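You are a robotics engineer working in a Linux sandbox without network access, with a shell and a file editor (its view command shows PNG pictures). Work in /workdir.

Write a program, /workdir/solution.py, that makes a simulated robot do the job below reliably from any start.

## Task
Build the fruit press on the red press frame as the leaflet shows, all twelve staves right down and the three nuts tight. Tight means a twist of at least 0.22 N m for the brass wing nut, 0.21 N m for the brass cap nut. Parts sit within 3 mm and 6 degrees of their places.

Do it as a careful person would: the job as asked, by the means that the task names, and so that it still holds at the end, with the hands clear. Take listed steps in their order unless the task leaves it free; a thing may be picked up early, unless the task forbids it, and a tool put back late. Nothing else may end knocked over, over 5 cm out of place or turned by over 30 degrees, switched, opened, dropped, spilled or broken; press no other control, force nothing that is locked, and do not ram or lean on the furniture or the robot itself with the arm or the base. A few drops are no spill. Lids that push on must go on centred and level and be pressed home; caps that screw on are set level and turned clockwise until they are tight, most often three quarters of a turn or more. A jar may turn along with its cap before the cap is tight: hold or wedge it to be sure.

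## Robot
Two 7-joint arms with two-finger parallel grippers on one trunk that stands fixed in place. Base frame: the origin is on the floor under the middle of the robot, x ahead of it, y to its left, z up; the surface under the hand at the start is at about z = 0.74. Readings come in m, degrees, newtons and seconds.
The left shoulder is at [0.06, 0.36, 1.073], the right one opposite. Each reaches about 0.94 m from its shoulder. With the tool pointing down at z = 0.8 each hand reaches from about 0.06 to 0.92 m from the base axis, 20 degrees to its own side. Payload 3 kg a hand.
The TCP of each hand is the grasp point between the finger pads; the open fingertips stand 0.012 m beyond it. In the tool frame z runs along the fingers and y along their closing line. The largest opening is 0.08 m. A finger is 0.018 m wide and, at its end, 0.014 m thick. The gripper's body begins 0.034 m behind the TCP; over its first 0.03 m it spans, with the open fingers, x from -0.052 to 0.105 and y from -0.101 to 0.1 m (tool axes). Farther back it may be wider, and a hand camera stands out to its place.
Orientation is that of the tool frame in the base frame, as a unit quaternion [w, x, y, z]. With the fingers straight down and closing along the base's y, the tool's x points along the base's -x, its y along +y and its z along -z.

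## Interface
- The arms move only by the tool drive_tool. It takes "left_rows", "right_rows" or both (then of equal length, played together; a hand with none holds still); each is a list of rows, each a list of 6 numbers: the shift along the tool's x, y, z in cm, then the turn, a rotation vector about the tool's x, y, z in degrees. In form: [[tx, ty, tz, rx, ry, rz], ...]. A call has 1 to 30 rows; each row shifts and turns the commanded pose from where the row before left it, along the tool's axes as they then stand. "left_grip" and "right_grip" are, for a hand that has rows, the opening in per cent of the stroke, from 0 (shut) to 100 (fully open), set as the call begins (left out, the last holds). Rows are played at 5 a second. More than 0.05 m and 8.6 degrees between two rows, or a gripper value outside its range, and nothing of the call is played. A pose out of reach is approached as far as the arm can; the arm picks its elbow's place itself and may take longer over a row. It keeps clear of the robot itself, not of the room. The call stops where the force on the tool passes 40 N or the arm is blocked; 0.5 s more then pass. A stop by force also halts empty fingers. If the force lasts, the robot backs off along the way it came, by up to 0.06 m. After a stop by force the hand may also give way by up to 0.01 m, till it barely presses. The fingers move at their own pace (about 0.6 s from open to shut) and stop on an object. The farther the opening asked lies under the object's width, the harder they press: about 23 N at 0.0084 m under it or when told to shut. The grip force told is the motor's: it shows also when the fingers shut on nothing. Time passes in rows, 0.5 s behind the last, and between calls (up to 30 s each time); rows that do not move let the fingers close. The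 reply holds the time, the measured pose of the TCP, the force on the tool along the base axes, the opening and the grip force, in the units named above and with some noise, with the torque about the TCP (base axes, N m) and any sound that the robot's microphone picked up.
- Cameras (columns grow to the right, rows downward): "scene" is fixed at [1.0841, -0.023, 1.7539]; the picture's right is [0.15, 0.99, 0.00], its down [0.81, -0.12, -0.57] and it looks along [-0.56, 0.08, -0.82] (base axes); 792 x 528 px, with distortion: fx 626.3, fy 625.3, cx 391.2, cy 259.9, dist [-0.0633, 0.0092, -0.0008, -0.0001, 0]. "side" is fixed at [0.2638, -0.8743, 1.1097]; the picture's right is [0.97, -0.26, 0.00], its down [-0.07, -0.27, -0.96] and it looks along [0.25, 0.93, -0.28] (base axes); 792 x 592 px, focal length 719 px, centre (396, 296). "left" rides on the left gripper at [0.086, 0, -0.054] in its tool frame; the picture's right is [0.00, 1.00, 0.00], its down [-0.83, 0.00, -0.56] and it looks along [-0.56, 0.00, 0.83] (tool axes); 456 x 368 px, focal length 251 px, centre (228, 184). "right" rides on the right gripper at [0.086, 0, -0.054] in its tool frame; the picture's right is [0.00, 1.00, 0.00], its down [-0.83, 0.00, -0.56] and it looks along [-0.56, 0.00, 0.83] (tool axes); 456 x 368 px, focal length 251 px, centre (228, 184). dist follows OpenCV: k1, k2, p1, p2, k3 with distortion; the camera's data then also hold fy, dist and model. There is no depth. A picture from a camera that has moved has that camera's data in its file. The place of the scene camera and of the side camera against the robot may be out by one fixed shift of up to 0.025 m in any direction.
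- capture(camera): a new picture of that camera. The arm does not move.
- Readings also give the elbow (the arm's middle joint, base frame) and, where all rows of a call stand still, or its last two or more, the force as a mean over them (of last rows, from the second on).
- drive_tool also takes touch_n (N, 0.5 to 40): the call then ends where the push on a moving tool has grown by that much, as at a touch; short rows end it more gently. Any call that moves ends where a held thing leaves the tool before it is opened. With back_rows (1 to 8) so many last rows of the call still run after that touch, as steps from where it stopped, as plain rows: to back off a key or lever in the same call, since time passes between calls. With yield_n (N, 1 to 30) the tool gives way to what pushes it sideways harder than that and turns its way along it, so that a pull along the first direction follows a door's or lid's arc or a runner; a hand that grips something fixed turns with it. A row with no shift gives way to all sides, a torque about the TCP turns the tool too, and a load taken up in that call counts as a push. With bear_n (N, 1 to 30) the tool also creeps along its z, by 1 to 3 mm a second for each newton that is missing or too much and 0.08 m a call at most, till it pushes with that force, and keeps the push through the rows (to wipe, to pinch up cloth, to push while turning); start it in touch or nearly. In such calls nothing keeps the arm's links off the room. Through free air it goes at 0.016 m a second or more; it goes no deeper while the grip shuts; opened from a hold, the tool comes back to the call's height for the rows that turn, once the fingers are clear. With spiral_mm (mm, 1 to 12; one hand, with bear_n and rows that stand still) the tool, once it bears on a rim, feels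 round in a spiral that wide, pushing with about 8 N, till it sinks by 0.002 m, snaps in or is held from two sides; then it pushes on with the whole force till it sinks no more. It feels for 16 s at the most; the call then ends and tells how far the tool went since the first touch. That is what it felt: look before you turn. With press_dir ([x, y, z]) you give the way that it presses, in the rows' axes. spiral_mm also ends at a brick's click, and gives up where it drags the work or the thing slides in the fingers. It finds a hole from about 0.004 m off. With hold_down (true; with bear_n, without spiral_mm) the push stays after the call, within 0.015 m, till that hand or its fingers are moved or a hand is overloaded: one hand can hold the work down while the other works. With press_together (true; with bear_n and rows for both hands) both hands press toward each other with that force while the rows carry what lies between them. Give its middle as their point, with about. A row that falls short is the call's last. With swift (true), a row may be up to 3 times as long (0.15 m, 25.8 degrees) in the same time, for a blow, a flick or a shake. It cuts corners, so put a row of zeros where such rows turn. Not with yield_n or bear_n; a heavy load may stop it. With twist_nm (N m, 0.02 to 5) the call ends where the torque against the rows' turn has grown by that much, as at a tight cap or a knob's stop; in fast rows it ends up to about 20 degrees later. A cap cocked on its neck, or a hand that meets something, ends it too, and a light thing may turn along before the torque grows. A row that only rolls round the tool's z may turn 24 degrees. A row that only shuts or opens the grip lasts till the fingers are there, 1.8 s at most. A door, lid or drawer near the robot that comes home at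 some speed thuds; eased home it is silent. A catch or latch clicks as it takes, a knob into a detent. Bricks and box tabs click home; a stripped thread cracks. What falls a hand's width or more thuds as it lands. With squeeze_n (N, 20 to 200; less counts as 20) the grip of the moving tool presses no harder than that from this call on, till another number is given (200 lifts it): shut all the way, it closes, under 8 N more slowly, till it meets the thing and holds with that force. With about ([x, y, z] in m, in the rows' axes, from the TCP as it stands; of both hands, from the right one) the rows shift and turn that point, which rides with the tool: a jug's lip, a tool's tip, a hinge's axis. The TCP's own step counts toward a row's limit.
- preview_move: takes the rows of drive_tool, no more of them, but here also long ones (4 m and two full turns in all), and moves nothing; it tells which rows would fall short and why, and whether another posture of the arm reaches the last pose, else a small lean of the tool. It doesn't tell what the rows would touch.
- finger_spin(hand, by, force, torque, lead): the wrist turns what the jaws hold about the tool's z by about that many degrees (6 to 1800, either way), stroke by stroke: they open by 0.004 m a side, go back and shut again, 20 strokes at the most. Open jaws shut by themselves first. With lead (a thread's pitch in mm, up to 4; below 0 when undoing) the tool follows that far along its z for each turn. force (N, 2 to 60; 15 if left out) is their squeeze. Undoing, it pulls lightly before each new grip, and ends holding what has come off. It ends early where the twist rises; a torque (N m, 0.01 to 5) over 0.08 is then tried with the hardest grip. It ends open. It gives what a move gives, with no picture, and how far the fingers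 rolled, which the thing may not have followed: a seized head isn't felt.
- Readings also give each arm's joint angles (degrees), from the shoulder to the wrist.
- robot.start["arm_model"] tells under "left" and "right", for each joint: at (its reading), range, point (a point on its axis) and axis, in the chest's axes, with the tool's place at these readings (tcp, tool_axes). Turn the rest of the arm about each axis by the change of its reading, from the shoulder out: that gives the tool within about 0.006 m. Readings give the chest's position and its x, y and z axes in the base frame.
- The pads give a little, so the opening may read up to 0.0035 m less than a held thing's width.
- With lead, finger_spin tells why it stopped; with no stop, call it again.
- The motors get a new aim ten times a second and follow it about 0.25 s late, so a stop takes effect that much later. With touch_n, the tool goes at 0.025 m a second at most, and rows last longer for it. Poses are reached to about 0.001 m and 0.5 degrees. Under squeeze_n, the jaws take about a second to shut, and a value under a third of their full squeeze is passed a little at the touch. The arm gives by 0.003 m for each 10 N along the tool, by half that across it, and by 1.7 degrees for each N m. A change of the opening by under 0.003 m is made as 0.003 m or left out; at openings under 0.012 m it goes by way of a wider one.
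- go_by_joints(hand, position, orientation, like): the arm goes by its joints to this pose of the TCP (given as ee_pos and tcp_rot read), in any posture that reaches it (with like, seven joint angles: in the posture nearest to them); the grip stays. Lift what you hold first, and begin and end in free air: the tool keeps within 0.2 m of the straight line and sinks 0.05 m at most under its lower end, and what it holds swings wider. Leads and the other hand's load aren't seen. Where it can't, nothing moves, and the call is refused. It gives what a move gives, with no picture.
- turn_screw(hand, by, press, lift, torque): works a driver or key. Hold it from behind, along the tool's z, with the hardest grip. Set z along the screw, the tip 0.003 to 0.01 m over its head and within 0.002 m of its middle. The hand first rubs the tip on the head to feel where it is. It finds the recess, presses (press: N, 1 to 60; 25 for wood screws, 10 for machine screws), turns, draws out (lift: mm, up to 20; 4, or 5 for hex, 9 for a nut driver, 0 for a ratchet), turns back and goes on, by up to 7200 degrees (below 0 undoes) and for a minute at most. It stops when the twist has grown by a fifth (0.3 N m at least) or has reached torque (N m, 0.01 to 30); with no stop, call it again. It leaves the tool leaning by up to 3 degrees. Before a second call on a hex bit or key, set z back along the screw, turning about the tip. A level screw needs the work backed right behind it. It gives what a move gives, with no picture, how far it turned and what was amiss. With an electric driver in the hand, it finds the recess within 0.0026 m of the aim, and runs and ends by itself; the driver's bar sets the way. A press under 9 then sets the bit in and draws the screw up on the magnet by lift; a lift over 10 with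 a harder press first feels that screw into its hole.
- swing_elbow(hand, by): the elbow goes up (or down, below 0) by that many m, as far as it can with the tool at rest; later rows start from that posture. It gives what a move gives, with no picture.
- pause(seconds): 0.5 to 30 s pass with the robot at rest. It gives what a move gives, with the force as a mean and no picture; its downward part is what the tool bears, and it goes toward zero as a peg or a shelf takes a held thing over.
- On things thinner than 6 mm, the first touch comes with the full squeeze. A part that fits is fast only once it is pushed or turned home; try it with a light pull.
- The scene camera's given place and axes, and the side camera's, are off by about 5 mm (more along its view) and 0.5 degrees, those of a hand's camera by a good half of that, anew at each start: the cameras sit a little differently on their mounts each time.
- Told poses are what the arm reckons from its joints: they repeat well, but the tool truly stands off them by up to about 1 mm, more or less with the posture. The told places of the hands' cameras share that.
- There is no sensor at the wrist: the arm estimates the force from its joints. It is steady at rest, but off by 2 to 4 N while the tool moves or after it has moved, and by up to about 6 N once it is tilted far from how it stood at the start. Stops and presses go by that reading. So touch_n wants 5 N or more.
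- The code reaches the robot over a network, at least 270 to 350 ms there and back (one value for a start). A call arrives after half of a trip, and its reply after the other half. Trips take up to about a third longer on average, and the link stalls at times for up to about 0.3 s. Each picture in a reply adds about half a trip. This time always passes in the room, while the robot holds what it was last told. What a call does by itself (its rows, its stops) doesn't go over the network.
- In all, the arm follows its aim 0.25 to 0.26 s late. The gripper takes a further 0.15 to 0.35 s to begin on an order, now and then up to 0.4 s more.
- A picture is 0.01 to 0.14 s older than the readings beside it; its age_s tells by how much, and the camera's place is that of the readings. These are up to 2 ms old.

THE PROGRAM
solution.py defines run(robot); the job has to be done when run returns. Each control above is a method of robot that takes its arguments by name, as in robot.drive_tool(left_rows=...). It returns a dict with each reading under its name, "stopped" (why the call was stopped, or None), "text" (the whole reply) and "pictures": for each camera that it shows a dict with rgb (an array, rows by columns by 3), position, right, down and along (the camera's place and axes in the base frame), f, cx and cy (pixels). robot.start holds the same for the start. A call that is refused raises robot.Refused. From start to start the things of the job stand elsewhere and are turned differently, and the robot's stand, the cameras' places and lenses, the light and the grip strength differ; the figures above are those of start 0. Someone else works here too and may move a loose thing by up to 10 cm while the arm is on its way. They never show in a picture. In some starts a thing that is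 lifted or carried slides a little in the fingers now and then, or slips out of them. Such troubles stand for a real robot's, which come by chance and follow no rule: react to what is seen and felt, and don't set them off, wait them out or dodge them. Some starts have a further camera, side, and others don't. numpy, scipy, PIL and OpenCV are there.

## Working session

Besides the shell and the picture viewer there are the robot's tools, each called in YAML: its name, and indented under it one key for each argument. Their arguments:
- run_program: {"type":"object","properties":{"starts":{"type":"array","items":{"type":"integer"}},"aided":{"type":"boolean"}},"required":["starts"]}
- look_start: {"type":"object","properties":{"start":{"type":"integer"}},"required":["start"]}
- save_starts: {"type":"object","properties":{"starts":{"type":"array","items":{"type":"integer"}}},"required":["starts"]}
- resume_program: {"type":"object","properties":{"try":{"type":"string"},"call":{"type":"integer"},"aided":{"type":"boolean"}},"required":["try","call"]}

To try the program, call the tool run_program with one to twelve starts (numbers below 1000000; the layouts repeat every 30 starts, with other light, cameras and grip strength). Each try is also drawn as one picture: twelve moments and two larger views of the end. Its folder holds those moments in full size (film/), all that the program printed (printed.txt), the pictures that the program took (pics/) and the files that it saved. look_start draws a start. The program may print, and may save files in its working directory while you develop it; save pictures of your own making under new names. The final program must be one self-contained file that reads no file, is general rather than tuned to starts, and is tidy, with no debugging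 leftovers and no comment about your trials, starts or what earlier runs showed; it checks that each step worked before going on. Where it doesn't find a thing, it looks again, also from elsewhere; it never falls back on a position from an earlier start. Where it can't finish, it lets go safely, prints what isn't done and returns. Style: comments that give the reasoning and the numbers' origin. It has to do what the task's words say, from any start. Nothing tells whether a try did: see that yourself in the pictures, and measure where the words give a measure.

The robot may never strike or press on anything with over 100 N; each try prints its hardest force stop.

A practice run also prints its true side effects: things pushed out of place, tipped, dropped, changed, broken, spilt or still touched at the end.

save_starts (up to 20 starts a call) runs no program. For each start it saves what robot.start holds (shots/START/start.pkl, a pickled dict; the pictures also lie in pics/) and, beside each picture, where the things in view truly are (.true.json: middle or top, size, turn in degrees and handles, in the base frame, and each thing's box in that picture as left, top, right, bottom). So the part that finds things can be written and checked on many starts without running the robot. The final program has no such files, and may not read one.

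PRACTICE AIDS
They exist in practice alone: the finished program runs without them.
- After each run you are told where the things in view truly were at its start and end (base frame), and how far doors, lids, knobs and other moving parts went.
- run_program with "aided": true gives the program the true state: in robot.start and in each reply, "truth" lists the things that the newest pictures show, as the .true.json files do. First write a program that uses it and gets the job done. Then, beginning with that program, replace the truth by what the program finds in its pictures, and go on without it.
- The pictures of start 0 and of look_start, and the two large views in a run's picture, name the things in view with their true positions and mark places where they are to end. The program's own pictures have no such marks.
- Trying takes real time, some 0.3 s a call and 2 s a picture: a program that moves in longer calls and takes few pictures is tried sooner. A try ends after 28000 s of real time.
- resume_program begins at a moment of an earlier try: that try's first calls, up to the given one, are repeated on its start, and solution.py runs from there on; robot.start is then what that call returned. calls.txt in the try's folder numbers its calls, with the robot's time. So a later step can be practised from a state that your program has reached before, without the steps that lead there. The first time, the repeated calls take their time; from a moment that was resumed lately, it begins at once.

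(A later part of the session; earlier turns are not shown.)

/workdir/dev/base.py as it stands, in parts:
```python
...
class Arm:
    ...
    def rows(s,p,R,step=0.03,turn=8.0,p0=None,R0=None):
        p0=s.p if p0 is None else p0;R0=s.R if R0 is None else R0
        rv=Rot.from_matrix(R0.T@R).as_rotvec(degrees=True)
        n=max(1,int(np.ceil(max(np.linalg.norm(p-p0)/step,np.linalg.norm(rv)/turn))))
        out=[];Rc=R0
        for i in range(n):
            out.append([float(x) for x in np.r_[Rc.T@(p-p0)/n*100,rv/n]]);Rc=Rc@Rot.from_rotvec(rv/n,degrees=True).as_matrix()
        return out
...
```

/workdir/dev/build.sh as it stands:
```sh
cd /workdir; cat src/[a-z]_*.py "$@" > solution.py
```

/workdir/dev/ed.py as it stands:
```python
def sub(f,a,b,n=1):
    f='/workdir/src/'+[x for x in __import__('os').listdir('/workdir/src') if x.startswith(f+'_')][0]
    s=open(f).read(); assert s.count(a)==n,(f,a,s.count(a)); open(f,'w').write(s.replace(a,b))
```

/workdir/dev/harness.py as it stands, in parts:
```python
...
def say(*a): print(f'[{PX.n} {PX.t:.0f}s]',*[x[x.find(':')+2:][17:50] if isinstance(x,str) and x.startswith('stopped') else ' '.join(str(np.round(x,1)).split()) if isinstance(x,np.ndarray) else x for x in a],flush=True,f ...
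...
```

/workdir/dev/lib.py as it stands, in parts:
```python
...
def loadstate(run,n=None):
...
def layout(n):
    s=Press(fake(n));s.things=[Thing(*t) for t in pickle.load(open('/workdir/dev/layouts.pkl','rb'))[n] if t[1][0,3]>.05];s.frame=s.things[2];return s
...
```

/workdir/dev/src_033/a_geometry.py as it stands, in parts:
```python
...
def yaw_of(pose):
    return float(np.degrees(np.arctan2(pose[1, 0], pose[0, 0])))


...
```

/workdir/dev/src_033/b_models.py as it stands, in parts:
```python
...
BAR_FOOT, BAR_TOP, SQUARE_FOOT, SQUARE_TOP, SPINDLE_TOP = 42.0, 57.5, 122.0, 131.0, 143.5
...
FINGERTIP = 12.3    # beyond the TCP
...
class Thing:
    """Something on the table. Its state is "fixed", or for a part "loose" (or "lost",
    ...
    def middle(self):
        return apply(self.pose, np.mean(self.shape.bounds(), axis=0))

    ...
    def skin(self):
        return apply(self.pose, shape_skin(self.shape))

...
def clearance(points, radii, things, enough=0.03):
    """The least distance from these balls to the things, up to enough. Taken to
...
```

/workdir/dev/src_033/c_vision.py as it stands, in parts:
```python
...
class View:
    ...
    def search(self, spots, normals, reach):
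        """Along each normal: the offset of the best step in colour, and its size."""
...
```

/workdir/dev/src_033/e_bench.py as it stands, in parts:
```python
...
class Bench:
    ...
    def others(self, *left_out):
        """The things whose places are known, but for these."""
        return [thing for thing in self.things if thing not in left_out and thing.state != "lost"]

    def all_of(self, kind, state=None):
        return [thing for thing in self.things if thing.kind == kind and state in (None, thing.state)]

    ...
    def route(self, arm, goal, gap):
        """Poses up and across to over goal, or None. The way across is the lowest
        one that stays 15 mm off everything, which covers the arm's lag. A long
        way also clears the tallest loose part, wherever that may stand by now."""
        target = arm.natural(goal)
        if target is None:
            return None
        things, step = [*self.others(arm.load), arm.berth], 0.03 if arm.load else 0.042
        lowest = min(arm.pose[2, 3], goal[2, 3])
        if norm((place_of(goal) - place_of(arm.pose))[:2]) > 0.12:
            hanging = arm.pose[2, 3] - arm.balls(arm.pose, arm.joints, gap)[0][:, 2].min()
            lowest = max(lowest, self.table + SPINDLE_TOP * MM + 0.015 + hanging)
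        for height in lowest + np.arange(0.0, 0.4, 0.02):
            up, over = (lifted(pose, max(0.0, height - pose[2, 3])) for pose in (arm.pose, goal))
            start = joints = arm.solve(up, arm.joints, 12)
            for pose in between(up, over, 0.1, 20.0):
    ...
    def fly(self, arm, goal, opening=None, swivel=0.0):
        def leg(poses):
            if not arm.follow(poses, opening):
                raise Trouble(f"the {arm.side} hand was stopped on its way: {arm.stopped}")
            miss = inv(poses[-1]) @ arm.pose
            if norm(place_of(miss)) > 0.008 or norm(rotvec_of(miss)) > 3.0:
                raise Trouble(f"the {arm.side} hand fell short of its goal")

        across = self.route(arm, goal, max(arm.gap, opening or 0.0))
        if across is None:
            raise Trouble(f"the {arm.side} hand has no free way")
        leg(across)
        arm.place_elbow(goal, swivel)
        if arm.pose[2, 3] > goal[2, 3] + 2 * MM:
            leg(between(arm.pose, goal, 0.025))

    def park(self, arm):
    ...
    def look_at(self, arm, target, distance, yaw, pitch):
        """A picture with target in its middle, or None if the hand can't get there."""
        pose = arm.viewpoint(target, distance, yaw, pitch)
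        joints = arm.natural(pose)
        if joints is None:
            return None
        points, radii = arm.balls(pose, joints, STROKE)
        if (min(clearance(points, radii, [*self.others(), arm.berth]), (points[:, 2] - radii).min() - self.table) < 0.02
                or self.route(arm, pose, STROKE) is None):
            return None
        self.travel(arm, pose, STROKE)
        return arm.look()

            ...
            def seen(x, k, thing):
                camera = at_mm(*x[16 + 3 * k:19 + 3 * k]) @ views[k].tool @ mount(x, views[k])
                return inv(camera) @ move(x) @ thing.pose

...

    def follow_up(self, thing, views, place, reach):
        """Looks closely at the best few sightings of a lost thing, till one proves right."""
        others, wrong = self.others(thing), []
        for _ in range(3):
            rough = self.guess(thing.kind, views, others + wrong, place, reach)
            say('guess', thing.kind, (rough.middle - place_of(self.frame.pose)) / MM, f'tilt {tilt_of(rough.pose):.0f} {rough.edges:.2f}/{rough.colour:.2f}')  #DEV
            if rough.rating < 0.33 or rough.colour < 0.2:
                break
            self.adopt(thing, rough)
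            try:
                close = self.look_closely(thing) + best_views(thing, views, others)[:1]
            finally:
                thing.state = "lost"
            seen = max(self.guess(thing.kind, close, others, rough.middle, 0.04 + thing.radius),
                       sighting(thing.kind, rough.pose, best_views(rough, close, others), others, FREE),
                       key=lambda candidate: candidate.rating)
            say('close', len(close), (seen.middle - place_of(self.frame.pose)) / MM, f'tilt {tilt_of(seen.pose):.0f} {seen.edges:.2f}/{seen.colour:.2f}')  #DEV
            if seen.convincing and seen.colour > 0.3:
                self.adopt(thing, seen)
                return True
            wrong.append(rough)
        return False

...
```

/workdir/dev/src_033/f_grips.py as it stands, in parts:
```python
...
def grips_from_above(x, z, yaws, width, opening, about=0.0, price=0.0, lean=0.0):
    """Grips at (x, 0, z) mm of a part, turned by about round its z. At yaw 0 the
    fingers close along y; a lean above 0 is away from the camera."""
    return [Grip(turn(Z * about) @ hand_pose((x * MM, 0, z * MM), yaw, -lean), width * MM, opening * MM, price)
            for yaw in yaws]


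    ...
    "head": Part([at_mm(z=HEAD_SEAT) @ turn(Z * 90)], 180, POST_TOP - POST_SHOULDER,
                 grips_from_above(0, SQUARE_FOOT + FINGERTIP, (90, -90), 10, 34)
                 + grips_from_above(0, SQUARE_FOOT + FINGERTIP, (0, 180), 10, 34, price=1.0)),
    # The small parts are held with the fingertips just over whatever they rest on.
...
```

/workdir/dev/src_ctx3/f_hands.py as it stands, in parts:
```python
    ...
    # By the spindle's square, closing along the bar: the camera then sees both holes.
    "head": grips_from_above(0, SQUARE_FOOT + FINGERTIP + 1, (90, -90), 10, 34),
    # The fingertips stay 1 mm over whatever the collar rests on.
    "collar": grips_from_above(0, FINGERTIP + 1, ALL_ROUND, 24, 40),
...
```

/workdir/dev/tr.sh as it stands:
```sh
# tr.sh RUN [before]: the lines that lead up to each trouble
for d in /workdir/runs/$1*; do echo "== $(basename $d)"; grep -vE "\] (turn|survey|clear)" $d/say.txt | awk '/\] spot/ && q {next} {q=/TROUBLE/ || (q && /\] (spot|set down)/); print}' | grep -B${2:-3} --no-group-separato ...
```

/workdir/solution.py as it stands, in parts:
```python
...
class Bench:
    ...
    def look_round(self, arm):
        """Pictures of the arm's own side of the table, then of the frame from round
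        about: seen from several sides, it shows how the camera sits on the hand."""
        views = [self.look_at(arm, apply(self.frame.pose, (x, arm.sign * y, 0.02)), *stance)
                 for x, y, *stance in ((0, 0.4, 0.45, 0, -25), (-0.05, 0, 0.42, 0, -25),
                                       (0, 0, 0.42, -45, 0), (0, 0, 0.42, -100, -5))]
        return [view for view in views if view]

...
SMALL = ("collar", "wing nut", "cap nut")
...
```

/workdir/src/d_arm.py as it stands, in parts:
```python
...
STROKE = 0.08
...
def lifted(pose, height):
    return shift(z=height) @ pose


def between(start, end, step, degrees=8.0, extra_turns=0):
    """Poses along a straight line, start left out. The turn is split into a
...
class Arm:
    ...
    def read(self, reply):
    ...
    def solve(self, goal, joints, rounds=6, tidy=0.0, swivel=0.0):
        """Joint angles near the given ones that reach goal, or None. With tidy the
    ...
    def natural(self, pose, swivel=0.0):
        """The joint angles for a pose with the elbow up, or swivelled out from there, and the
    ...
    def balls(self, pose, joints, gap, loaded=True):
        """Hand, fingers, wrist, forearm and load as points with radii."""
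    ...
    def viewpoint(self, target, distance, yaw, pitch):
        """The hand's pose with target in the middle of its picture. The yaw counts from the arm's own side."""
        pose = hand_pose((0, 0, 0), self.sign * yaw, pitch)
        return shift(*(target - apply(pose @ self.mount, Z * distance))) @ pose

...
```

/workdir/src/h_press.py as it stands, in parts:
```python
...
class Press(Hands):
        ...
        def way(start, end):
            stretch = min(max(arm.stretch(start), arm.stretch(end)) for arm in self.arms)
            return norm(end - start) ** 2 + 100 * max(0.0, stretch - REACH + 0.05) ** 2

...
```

```bash
cd /workdir; sed -n '349,351p' runs/033_start71/log.txt | cut -c1-330;  grep -vE "\] (turn|survey|clear)" runs/033_start71/say.txt | grep -B3 "no hand" | cut -c1-150 | head -20; python3 - <<'E'
import re,glob
# every slip-out: height over the table, the kind, and speed of the call
for f in sorted(glob.glob('/workdir/runs/0[23][0-9]_*/say.txt')):
    if int(f.split('/')[3][:3]) not in (26,29,32,33) or '033_start65' in f: continue
    L={int(l.split()[0]):l for l in open(f.replace('say','log'))}
    out=[]
    for l in open(f):
        m=re.match(r"\[(\d+) .*TROUBLE the (.*) slipped",l)
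        if m:
            g=L[int(m[1])]; pos=eval(re.search(r"\} (\[.*?\])",g)[1]); row=re.search(r"in row (\d+)",g); rows=re.search(r"rows': (\d+)",g)
            out.append(f"{m[2].split()[0]}:{(pos[2]-.74)*1000:.0f}({row and row[1]}/{rows and rows[1]})")
    if out: print(f.split('/')[3][4:],*out)
E
```

```text
349 815.6 drive_tool {'right_rows': 3} [0.4277, -0.1167, 0.7825] gap 0.0232 F [-1.2, 0.3, -0.1] T [-0.12, 0.02, -0.32] q [20.1, 19.9, 10.6, 146.5, -14.3, 14.6, -0.8] None | []
350 818.4 drive_tool {'right_rows': 16} [0.4444, -0.1175, 0.9757] gap 0.0 F [0.2, 0.2, -1.4] T [0.02, 0.18, -0.2] q [15.4, -8.3, 16.9, 143.1, 3.5, 45.1, -21.4] stopped in row 9 (right hand): the held thing left the tool; the commanded pose is now the measured one | ['heard: thud, thud']
351 820.7 drive_tool {'right_grip': 15.0, 'right_rows': 5} [0.4441, -0.1176, 0.9757] gap 0.012 F [0.1, -0.1, -1.0] T [0.07, 0.17, -0.21] q [15.4, -8.3, 16.9, 143.1, 3.4, 45.1, -21.4] None | ['heard: thud']
[840 2074s] close 2 [ 313.7 -276.3 8.8] tilt 130 0.34/0.62
[840 2074s] guess collar [231.3 125.6 109.8] tilt 60 0.57/0.25
[855 2116s] close 5 [286.8 132.3 109.6] tilt 55 0.61/0.49
[855 2116s] TROUBLE no hand can take the collar to its seat
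--
[880 2194s] spot wing nut ['0.82/0.78'] [-0.1 0.1 -0.3 -0. -0.9 0. ]
[880 2194s] spot wing nut ['0.74/0.72'] [-0.3 0.1 -0.2 -0. 0.9 -0. ]
[880 2194s] spot collar ['0.79/0.72'] [-0.1 -0.4 0.1 0. 0. -0. ]
[880 2194s] TROUBLE no hand can take the collar to its seat
--
[916 2294s] aim [0.7 0.3 0.1] [0.1 0.4 0.4] 0.77 47
[918 2300s] lowered [ 0. 0.5 0.2 0.4 -0.1 -0.1] [ 0. -1.5 -3.4] tool changed by as much as was as
[921 2304s] inspect collar [ 0.8 0.6 0.3 0. -0. 0.3] e0.83 c0.46
[921 2304s] TROUBLE no hand can take the collar to its seat
--
[948 2385s] spot cap nut ['0.79/0.67'] [-0.8 0.7 -0.2 -0. -0. 10.3]
[948 2385s] spot wing nut ['0.78/0.78'] [-0.2 -0. 0.1 -0. -0.4 0. ]
[948 2385s] spot wing nut ['0.76/0.71'] [-0.4 0.1 0.3 0. 1.6 0. ]
[948 2385s] TROUBLE no hand can take the collar to its seat
start31 stave:347(15/26) stave:118(11/13) stave:118(12/13) stave:118(12/13) stave:118(11/13)
start43 stave:267(6/15) stave:59(5/5) stave:117(12/18) stave:116(11/18) stave:116(10/18) stave:116(11/18) stave:239(5/20) stave:308(16/30) stave:196(4/16)
start64 stave:308(20/30)
start33 stave:145(3/3)
start41 stave:145(3/3) stave:146(3/3)
start46 collar:43(3/3)
start47 collar:23(10/10) wing:59(9/20) cap:51(3/3)
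start48 stave:145(3/3) cap:174(7/14) cap:68(8/11)
start49 stave:306(6/20)
start51 stave:154(1/15) stave:146(3/3)
start55 stave:145(3/3)
start74 cap:120(3/23) cap:59(1/23)
start60 stave:144(3/3) stave:283(6/26) wing:72(15/17) cap:133(4/25)
start61 handle:129(3/26)
start66 stave:307(20/26) stave:159(5/5) stave:145(3/3) collar:160(4/17)
start69 stave:286(17/25) stave:346(14/20)
start70 stave:348(14/20) wing:233(17/25)
start71 stave:232(4/15) stave:145(3/3) collar:236(9/16)
start72 wing:53(1/30)
```

```bash
cd /workdir; for s in 033_start63 033_start70 032_start74; do echo == $s; grep -E "\] (pick head|spot head|grasp|TROUBLE the head|hold head|inspect head)" runs/$s/say.txt | grep -A7 "pick head" | head -9 | cut -c1-130| sed 's/rough False //;s/slant False //'; done; grep -h -A2 "pick head" runs/0{26,29,32,33}*/say.txt | grep grasp | sed 's/.*gap \([0-9.]*\).*/\1/' | sort | uniq -c | tr '\n' ' '
```

```text
== 033_start63
[235 557s] pick head right 0.06/0.14 lean 0 yaw 93 -> 0 tilt 0 -> 0  
[238 562s] spot head ['0.89/0.92'] [-1.2 -0.7 0. 0. 0.1 -0. ]
[241 569s] grasp [-0.2 0.1 -0.7] gap 0.0134 of 0.0100 [-0.9 -1.3 1. ] 23.5
[243 573s] TROUBLE the head could not be gripped
[267 618s] spot head ['0.34/0.42'] [ 7.3 -13.5 -0.8 0. -0.1 1. ]
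[278 655s] pick head right 0.21/0.29 lean 0 yaw 94 -> 0 tilt 0 -> 0  
[282 670s] spot head ['0.86/0.93'] [ 0.1 0.5 -2.1 0.1 0.1 0.1]
[285 677s] grasp [ 0.3 -0.1 0. ] gap 0.0099 of 0.0100 [ 1.5 -1.5 2.5] 23.5
[289 685s] hold head [-0. -0. 0.6 0. -0.2 -0.2] match 0.87 0.87 gap 0.0099
== 033_start70
[311 750s] pick head right 0.77/0.86 lean 0 yaw 88 -> 0 tilt 0 -> 0  
[314 758s] spot head ['0.87/0.90'] [ 0.4 -0.7 -0.1 0. -0.1 0. ]
[317 765s] grasp [-0.2 0.1 -0.8] gap 0.0135 of 0.0100 [ 1.9 -1.1 3.2] 25.2
[319 770s] TROUBLE the head could not be gripped
[346 819s] spot head ['0.81/0.92'] [-0.3 0.2 -0.2 -0.1 0.1 -0.1]
[346 819s] pick head right 0.89/0.99 lean 0 yaw -93 -> 0 tilt 0 -> 0  
[348 828s] spot head ['0.85/0.92'] [ 0.9 -0.9 0. -0.1 -0.3 -0. ]
[351 835s] grasp [-0.1 -0.2 -0.1] gap 0.0099 of 0.0100 [1.1 0.1 3.5] 25.6
[355 844s] hold head [ 0.3 -0.1 4. -0.2 -0.3 -0.1] match 0.88 0.88 gap 0.0099
== 032_start74
[247 587s] pick head right 0.06/0.14 lean 0 yaw 93 -> 0 tilt 0 -> 0  
[250 596s] spot head ['0.83/0.91'] [-0.2 -0.7 0.5 0.1 -0.3 0. ]
[253 602s] grasp [ 0. 0.5 -0.4] gap 0.0136 of 0.0100 [-1.1 -0.9 2.4] 20.1
[255 607s] TROUBLE the head could not be gripped
[279 652s] spot head ['0.73/0.90'] [ 0.1 -0.3 -0.3 0.1 -0.1 0. ]
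[279 652s] pick head right 0.14/0.22 lean 0 yaw -87 -> 0 tilt 0 -> 0  
[281 660s] spot head ['0.80/0.91'] [ 0.4 -0.4 0.5 -0.1 -0.1 -0. ]
[284 667s] grasp [-0.2 0.2 -0.1] gap 0.0099 of 0.0100 [-1.1 -0.3 2.9] 20.3
[288 675s] hold head [ 0.2 -0. 0.5 -0.2 -0.3 -0.2] match 0.81 0.81 gap 0.0099
      2 0.0096       2 0.0097      10 0.0098      26 0.0099       4 0.01       1 0.0134       1 0.0135       1 0.0136 
```

```bash
cd /workdir; python3 - <<'E'
exec(open('/workdir/dev/ed.py').read())
sub('f','''                 grips_from_above(0, SQUARE_FOOT + FINGERTIP, (90, -90), 10, 34)
                 + grips_from_above(0, SQUARE_FOOT + FINGERTIP, (0, 180), 10, 34, price=1.0)),''','''                 grips_from_above(0, SQUARE_FOOT + FINGERTIP + 1, (90, -90), 10, 34)
                 + grips_from_above(0, SQUARE_FOOT + FINGERTIP + 1, (0, 180), 10, 34, price=1.0)),''')
sub('e','''        """A picture with target in its middle, or None if the hand can't get there."""
        pose = arm.viewpoint(target, distance, yaw, pitch)
        joints = arm.natural(pose)
        if joints is None:
            return None
        points, radii = arm.balls(pose, joints, STROKE)
        if (min(clearance(points, radii, [*self.others(), arm.berth]), (points[:, 2] - radii).min() - self.table) < 0.02
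                or self.route(arm, pose, STROKE) is None):
            return None
''','''        """A picture with target in its middle, or None if the hand can't get there from above."""
        pose = arm.viewpoint(target, distance, yaw, pitch)
        joints, things = arm.natural(pose), [*self.others(), arm.berth]
        for rise in np.arange(0.0, max(0.01, self.table + 0.33 - pose[2, 3]), 0.03):
            joints = arm.solve(lifted(pose, rise), joints)
            if joints is None:
                return None
            points, radii = arm.balls(lifted(pose, rise), joints, STROKE)
            if min(clearance(points, radii, things), (points[:, 2] - radii).min() - self.table) < 0.02:
                return None
        if self.route(arm, pose, STROKE) is None:
            return None
''')
sub('e','''            if seen.convincing and seen.colour > 0.3:
''','''            if seen.convincing and seen.colour > 0.3 and not self.printed(seen):
''')
sub('e','''    def follow_up(self, thing, views, place, reach):
''','''    def printed(self, seen):
        """Whether a sighting is up on the leaflet's steep face, where only pictures of parts can be."""
        return seen.skin[:, 2].min() > self.table + 0.02 and clearance(seen.middle[None], 0.0, self.all_of("leaflet")) < 0.015

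    def follow_up(self, thing, views, place, reach):
''')
E
cat dev/dry.py | head -70
```

```text
"""dry.py layouts...: kinematic dry run of the planning (no vision, no contact)"""
exec(open('/workdir/dev/lib.py').read())
LOG=[]
def say(*a): LOG.append(' '.join(map(str,a)))
def save(s): pass
class Fake:
    class Refused(Exception): pass
    def __init__(s,n): s.start=dict(fake(n).start); s.t=0
    def drive_tool(s,**k):
        side='left' if 'left_rows' in k else 'right';a=s.shop.arms[side=='right'];r=dict(a.reply);pose,q=a.pose,a.joints;r['stopped']=None
        for w in k[side+'_rows']:
            assert norm(w[:3])<=5 and (norm(w[3:])<=8.6 or (norm(w[:5])==0 and abs(w[5])<=24)),w
            pose=pose@shift(*np.array(w[:3])/100)@turn(w[3:]);q2=a.solve(pose,q,10)
            if q2 is None or a.slack(q2)<0: LOG.append(f'!! joint end {side} {q2} {place_of(pose)}')
            q=q if q2 is None else q2;s.t+=.2
            if 'touch_n' not in k and norm(w)>0:
                O=[t for t in s.shop.others(a.load) if t is not s.shop.target]
                c=[(clearance(*a.balls(pose,q,a.gap,False),[t],.001),t.kind) for t in O]
                if min(c)[0]<0: LOG.append(f'!! hits {min(c)} {side} {place_of(pose)}')
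        s.t+=.85
        x,y,z,w=Rotation.from_matrix(pose[:3,:3]).as_quat();r[side+'_tcp_rot']=[w,x,y,z];r[side+'_ee_pos']=place_of(pose);r[side+'_joint angles']=q
        if side+'_grip' in k: r[side+'_finger_gap']=k[side+'_grip']*.0008 or s.shop.width
        return r
    def swing_elbow(s,hand,**k):
        a=s.shop.arms[hand=='right'];r=dict(a.reply);r[hand+'_joint angles']=a.natural(a.pose);r['stopped']=None;s.t+=2.5;return r
    def go_by_joints(s,hand,like,**k):
        a=s.shop.arms[hand=='right'];r=dict(a.reply);r[hand+'_joint angles']=q=a.solve(a.pose,np.array(like),20);r['stopped']=None;s.t+=2.5
        if q is None: LOG.append('!! like fails');r[hand+'_joint angles']=a.joints
        return r
class V:
    def share(s,*a): return 1
Arm.look=lambda s:V()
class Dry(Press):
    target=None
    def survey(s): pass
    def review(s): pass
    def spot(s,*a): return True
    def check_hold(s,*a): return 0
    def aim(s,*a): return np.eye(4)
    def approach(s,t,p): s.width=p.grip.width;s.target=t;return Press.approach(s,t,p)
    def search(s,t,*a): t.state='loose'
    def lower(s,arm,goal): arm.slide(-(arm.load.pose[2,3]-goal[2,3])*Z,touch_n=10);return 0
    def inspect(s,arm,t,poses,state): t.pose,t.state=poses[0],state
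    def screw_on(s,t): s.put_in(t)
    def attempt(s,f,*a):
        try: f(*a);return True
        except Trouble as e:
            LOG.append(f'!! TROUBLE {e} {a and hasattr(a[0],"pose") and (a[0].middle-place_of(s.frame.pose))*1000}')
            for arm in s.arms: arm.load=None
            if hasattr(a[0],'pose'): a[0].pose=a[0].seat;a[0].state='built in'
            return True
if __name__=='__main__':
  for n in map(int,sys.argv[1:]):
    LOG.clear();t0=time.time();r=Fake(n);s=r.shop=Dry(r);s.things=layout(n).things;s.frame=s.things[2]
    for t in s.things:
        if t.kind=='leaflet': t.state='fixed'
    s.build()
    picks=[l for l in LOG if l.startswith('pick')]
    print(n,f'cpu {time.time()-t0:.0f} sim {r.t:.0f} picks {len(picks)}',*[ '|'.join(l.split()[1:2]+[w for w in l.split() if '/' in w]+l.split('lean')[1].split()[:1]+['R']*('rough True' in l)+['S']*('slant True' in l)+['SW']*('swivel' in l)) for l in picks if 'rough True' in l or float(l.split('/')[0].split()[-1])>.8 or float(l.split('/')[1].split()[0])>2.6],*list(dict.fromkeys(l for l in LOG if l.startswith('!!')))[:4],flush=True)
    open(f'/tmp/dry{n}.txt','w').write('\n'.join(LOG))
```

```bash
cd /workdir; export OMP_NUM_THREADS=1; (python3 dev/dry.py 0 1 2 3 4 5 6 7 8 9 11 12 13 14 > /tmp/dA.txt 2>&1 &) ; timeout 570 python3 dev/dry.py 15 16 17 19 20 21 22 23 24 25 27 28 29 > /tmp/dB.txt 2>&1; cat /tmp/dA.txt /tmp/dB.txt | cut -c1-200
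```

```text
0 cpu 54 sim 742 picks 24 collar|0.85/0.96|20|R wing|1.19/1.47|0|R wing|1.10/1.23|48
1 cpu 35 sim 644 picks 21 stave|1.25/1.89|20 stave|1.07/1.24|20
2 cpu 93 sim 813 picks 25 collar|1.23/1.31|0|SW collar|1.15/1.30|10|R wing|1.39/1.68|0|R
3 cpu 38 sim 715 picks 23 stave|1.06/1.23|20 wing|1.22/1.43|0|R
4 cpu 53 sim 773 picks 25 collar|0.94/1.10|20|R collar|0.77/0.86|10|R wing|1.22/1.40|0|R
5 cpu 86 sim 721 picks 24 wing|1.46/1.72|10|R wing|1.29/1.58|0|R cap|0.85/0.85|0
6 cpu 56 sim 733 picks 24 stave|0.92/0.95|0 stave|1.06/1.23|20 collar|0.86/0.95|20|R wing|1.50/1.88|10|R wing|1.11/1.29|48|R
7 cpu 47 sim 734 picks 24 wing|1.99/2.34|0|R collar|0.80/0.89|20|R wing|0.98/1.18|20
8 cpu 55 sim 734 picks 24 collar|1.71/1.78|20|R wing|1.46/1.68|10|R
15 cpu 110 sim 770 picks 24 collar|2.00/2.22|48|R|S wing|1.66/2.04|10|R stave|1.05/1.11|0 wing|1.33/1.47|34|R
16 cpu 56 sim 777 picks 25 wing|1.67/1.93|10|R collar|0.54/0.65|10|R wing|1.48/1.78|0|R
17 cpu 133 sim 750 picks 24 collar|1.34/1.47|0|SW collar|2.40/2.59|48|R wing|1.47/1.76|10|R
19 cpu 65 sim 733 picks 24 stave|1.38/1.87|20 stave|1.08/1.25|20 collar|0.55/0.67|10|R wing|1.35/1.56|48 wing|1.85/2.13|0|R !! hits (-0.0026651122570037836, 'head') right [ 0.572 -0.501  0.771] !! hit
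20 cpu 58 sim 767 picks 25 collar|1.68/1.90|48|R|S stave|0.95/0.99|0 stave|1.07/1.24|20 wing|1.59/1.78|0|R wing|1.34/1.66|0|R
21 cpu 72 sim 715 picks 23 stave|0.95/1.08|0 collar|0.77/0.98|10|R wing|1.50/1.73|10|R
22 cpu 52 sim 724 picks 23 stave|1.35/1.42|20 stave|1.35/1.47|20 stave|1.35/1.57|20 stave|1.08/1.25|20 head|0.81/0.89|0 collar|0.68/0.85|0|R collar|0.79/0.88|20|R wing|1.19/1.49|48|R
```

```bash
cd /workdir; export OMP_NUM_THREADS=1; timeout 560 python3 dev/dry.py 23 24 25 27 28 29 > /tmp/dB.txt 2>&1; tail -n +10 /tmp/dA.txt | cut -c1-220; cut -c1-220 /tmp/dB.txt; grep -B2 -A2 '!!' /tmp/dry19.txt | cut -c1-170 | head -14
```

```text
9 cpu 103 sim 764 picks 24 stave|0.95/0.99|0 stave|1.07/1.24|20 collar|1.18/1.36|48|R wing|1.78/2.13|0|R wing|1.43/1.61|48|R
11 cpu 28 sim 724 picks 23 wing|1.61/1.86|10|R
12 cpu 130 sim 813 picks 26 collar|0.71/0.81|20|R wing|1.44/1.84|0|R wing|1.63/2.05|0|R handle|1.17/1.21|15 cap|0.78/0.89|48|R
23 cpu 68 sim 759 picks 25 collar|1.75/1.92|10|R stave|0.92/0.95|0 stave|1.06/1.23|20 collar|0.73/0.86|10|R wing|1.30/1.51|48|R|S wing|1.24/1.44|0|R
24 cpu 68 sim 702 picks 23 wing|2.84/3.32|48|R wing|0.61/0.70|0|R
25 cpu 55 sim 757 picks 24 collar|1.27/1.44|20|R wing|0.89/1.06|34|R wing|1.46/1.69|10|R
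27 cpu 41 sim 730 picks 24 stave|1.05/1.11|0 collar|1.01/1.20|48|R|S collar|0.62/0.74|10|R wing|1.58/2.10|34|R
28 cpu 28 sim 735 picks 23 collar|0.61/0.76|10|R collar|0.97/1.78|0
29 cpu 32 sim 704 picks 23 collar|0.69/0.81|20|R wing|1.27/1.53|0|R
pick cap nut right 0.01/0.02 rough False slant False lean 0 yaw 36 -> 72 tilt 0 -> 0  
grasp [ 0.  0. -0.] gap 0.0275 of 0.0275 [0. 0. 0.] 0.0
!! hits (-0.0026651122570037836, 'head') right [ 0.572 -0.501  0.771]
!! hits (-0.0022831656932830804, 'head') right [ 0.572 -0.501  0.781]
```

```bash
cd /workdir; export OMP_NUM_THREADS=1; tail -n +13 /tmp/dA.txt | cut -c1-220; grep -n -E "^pick|!!" /tmp/dry19.txt | tail -9 | cut -c1-120; python3 - <<'E'
exec(open('/workdir/dev/lib.py').read())
s=layout(19)
for t in s.things:
    if t.kind not in('stave','pedestal'): print(t.kind,t.middle.round(3),round(yaw_of(t.pose)))
E
```

```text
13 cpu 110 sim 771 picks 25 collar|0.68/0.79|10|R wing|1.64/2.01|10|R wing|1.54/1.97|10|R handle|1.28/1.33|15 cap|1.10/1.11|0
48:pick wing nut right 1.35/1.56 rough False slant False lean 48 yaw -121 -> 0 tilt 90 -> 22  
52:pick wing nut right 0.09/1.23 rough False slant False lean 0 yaw 90 -> 60 tilt 0 -> 0  
54:pick wing nut right 1.85/2.13 rough True slant False lean 0 yaw -61 -> 45 tilt 90 -> 90  
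58:pick wing nut right 0.28/0.40 rough False slant False lean 48 yaw -65 -> 0 tilt 90 -> 22  
62:pick wing nut right 0.09/1.38 rough False slant False lean 0 yaw 90 -> 60 tilt 0 -> 0  
64:pick handle right 0.65/0.67 rough False slant False lean 0 yaw 141 -> 45 tilt 0 -> 0  
66:pick cap nut right 0.01/0.02 rough False slant False lean 0 yaw 36 -> 72 tilt 0 -> 0  
68:!! hits (-0.0026651122570037836, 'head') right [ 0.572 -0.501  0.771]
69:!! hits (-0.0022831656932830804, 'head') right [ 0.572 -0.501  0.781]
frame [ 0.588 -0.2    0.848] 0
rack [0.575 0.015 0.752] 0
rack [ 0.575 -0.415  0.752] 0
cage [0.647 0.28  0.784] -118
head [ 0.447 -0.633  0.812] 98
collar [ 0.768 -0.25   0.744] 161
collar [ 0.488 -0.321  0.744] 170
leaflet [ 0.927 -0.073  0.871] -7
handle [0.432 0.153 0.746] 6
cap nut [ 0.572 -0.501  0.752] 0
wing nut [ 0.406 -0.27   0.749] -31
wing nut [ 0.485 -0.135  0.749] -81
```

```bash
cd /workdir; python3 - <<'E'
exec(open('/workdir/dev/ed.py').read())
sub('e','''    def all_of(self, kind, state=None):
''','''    def obstacles(self, arm):
        """What a hand has to keep off on its way. A lost part may be stuck fast in its seat."""
        seats = [Thing(thing.kind, thing.seat) for thing in self.things if thing.state == "lost" and thing.seat is not None]
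        return [*self.others(arm.load), *seats, arm.berth]

    def all_of(self, kind, state=None):
''')
sub('e','things, step = [*self.others(arm.load), arm.berth], 0.03 if arm.load else 0.042','things, step = self.obstacles(arm), 0.03 if arm.load else 0.042')
sub('e','joints, things = arm.natural(pose), [*self.others(), arm.berth]','joints, things = arm.natural(pose), self.obstacles(arm)')
sub('e','''            leg(between(arm.pose, goal, 0.025))
''','''            leg(between(arm.pose, goal, 0.022))
''')
E
OMP_NUM_THREADS=1 python3 dev/tw.py 033 2>&1 | cut -c1-200; cat dev/tw.py
```

```text
_start60 grip 44.1 win n50 b+0.07 rise@2195 end2230 last3 0.50 all 0.38 | win n51 b+0.05 rise@2189 end2212 last3 0.42 all 0.37 | cap n57 b+0.06 rise@2165 end2296 last3 0.35 all 0.31
_start61 grip 35.7 win n51 b-0.13 rise@2201 end2236 last3 0.53 all 0.35 | win n53 b+0.04 rise@2189 end2218 last3 0.47 all 0.38 | cap n40 b-0.16 rise@2165 end2195 last3 0.43 all 0.36
_start62 grip 40.3 win n53 b-0.04 rise@2040 end2224 last3 0.47 all 0.08 | win n48 b+0.01 rise@2189 end2218 last3 0.43 all 0.33 | cap n44 b-0.09 rise@2160 end2219 last3 0.41 all 0.32
_start63 grip 23.5 win n49 b-0.02 rise@2183 end2224 last3 0.49 all 0.34 | win n48 b+0.01 rise@2201 end2218 last3 0.44 all 0.38 | cap n113 b-0.05 rise@2159 end2632 last3 0.25 all 0.22
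_start65 grip 28.9 win n45 b+0.03 rise@2165 end2201 last3 0.42 all 0.31
_start66 grip 33.5 win n47 b+0.08 rise@2189 end2212 last3 0.46 all 0.39 | win n53 b+0.08 rise@2195 end2230 last3 0.50 all 0.39 | cap n51 b-0.20 rise@2171 end2261 last3 0.41 all 0.30
_start67 grip 38.7 win n49 b+0.10 rise@2189 end2224 last3 0.51 all 0.36 | win n53 b+0.15 rise@2189 end2218 last3 0.51 all 0.34 | cap n50 b-0.06 rise@2165 end2255 last3 0.35 all 0.33
_start68 grip 42.2 win n48 b-0.01 rise@2189 end2218 last3 0.47 all 0.36 | win n49 b+0.03 rise@2195 end2224 last3 0.51 all 0.39 | cap n37 b+0.05 rise@2165 end2177 last3 0.38 all 0.38
_start69 grip 23.4 win n52 b+0.22 rise@2177 end2242 last3 0.52 all 0.24 | win n48 b+0.24 rise@2207 end2218 last3 0.47 all 0.47 | cap n108 b+0.24 rise@2159 end2602 last3 0.20 all 0.22
_start70 grip 25.5 win n50 b+0.09 rise@2195 end2231 last3 0.45 all 0.34 | win n51 b+0.07 rise@2219 end2236 last3 0.46 all 0.36 | cap n120 b+0.09 rise@2171 end2675 last3 0.22 all 0.21
_start71 grip 22.0 
_start72 grip 26.0 win n48 b+0.08 rise@2183 end2218 last3 0.44 all 0.38 | win n53 b-0.08 rise@2213 end2248 last3 0.50 all 0.38 | cap n158 b-0.09 rise@2177 end2902 last3 0.45 all 0.17
import sys,glob,re,numpy as np
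for d in sorted(glob.glob(f'/workdir/runs/{sys.argv[1]}*')):
    out=[];T=[];g=0
    def flush():
        if T:
            a=np.array(T);free=a[a[:,0]<2137,1];b=free.mean() if len(free) else 0
            hot=a[:,1]-b;k=np.argmax((np.convolve(hot,[1,1,1],'same')>.45)&(a[:,0]>1990))
            out.append(f'{kind[:3]} n{len(a)} b{b:+.2f} rise@{a[k,0]:.0f} end{a[-1,0]:.0f} last3 {hot[-3:].mean():.2f} all {hot[k:].mean():.2f}')
            T.clear()
    for l in open(d+'/say.txt'):
        if '] started' in l: flush();kind=l.split()[3]
        if '] grasp' in l: g=l.split()[-1]
        m=re.search(r'\] turn (-?\d+) T (\S+)',l)
        if m: T.append((float(m[1]),float(m[2])))
    flush();print(d[-8:],'grip',g,' | '.join(out))
```

```bash
cd /workdir; sh dev/build.sh dev/harness.py; python3 -m py_compile solution.py && rm -rf dev/src_034 && cp -r src dev/src_034; OMP_NUM_THREADS=1 timeout 500 python3 dev/dry.py 11 2>&1 | tail -5; OMP_NUM_THREADS=1 python3 - <<'E'
exec(open('/workdir/dev/lib.py').read())
s=loadstate('033_start65',3281); a=s.arms[1]; print([t.kind for t in s.obstacles(a)][-3:])
s=loadstate('033_start71'); c=[t for t in s.all_of('collar') if t.state!='built in'][0]; print(c.middle, s.printed(c), [s.printed(t) for t in s.things if t.kind in SMALL])
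# the survey's stances are still reachable
s=loadstate('033_start61',int(sorted(glob.glob('/workdir/runs/033_start61/state*'))[0][-8:-4])); s.travel=lambda *a:None
for a in s.arms: a.look=lambda:1; print(len(s.look_round(a)))
E
```

```text
11 cpu 27 sim 726 picks 23 wing|1.61/1.86|10|R
['collar', 'wing nut', 'berth']
[0.837 0.132 0.85 ] False [np.False_, np.False_, np.False_, False, False]
3
4
```

```bash
cd /workdir; ls; ls dev | head -100; diff -r src dev/src_034 && echo same; grep -n "printed" src/*.py; wc -l src/*.py
```

```text
__pycache__
dev
pics
runs
shots
solution.py
src
start0
v
ba.py
base.py
build.sh
cov.py
crop.py
dry.py
ed.py
ex1.py
ex2.py
ex3.py
ex4.py
ex5.py
ex6.py
ex7.py
ex8.py
f1.json
f1.py
f2.json
f2.py
f3.json
f3.py
f4.py
f5.py
final.sh
geo.py
harness.py
last.sh
layouts.pkl
layouts.py
lib.py
m1.py
ortho.py
res.sh
sfit.py
sheet.py
show.py
src_026
src_029
src_032
src_033
src_034
src_ctx3
src_ctx4
src_ctx5
src_ctx9a
t1.py
t10.py
t11.py
t12.py
t13.py
t14.py
t15.py
t16.py
t17.py
t18.py
t19.py
t2.py
t20.py
t21.py
t22.py
t23.py
t24.py
t26.py
t27.py
t28.py
t29.py
t3.py
t30.py
t31.py
t32.py
t4.py
t5.py
t6.py
t7.py
t8.py
t9.py
tr.sh
tw.py
x23.py
x24.py
x25.py
x26.py
zo.py
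zoom.py
same
src/e_bench.py:273:    def printed(self, seen):
src/e_bench.py:294:            if seen.convincing and seen.colour > 0.3 and not self.printed(seen):
   231 src/a_geometry.py
   327 src/b_models.py
   510 src/c_vision.py
   240 src/d_arm.py
   310 src/e_bench.py
   206 src/f_grips.py
   408 src/g_hands.py
   213 src/h_press.py
  2445 total
```

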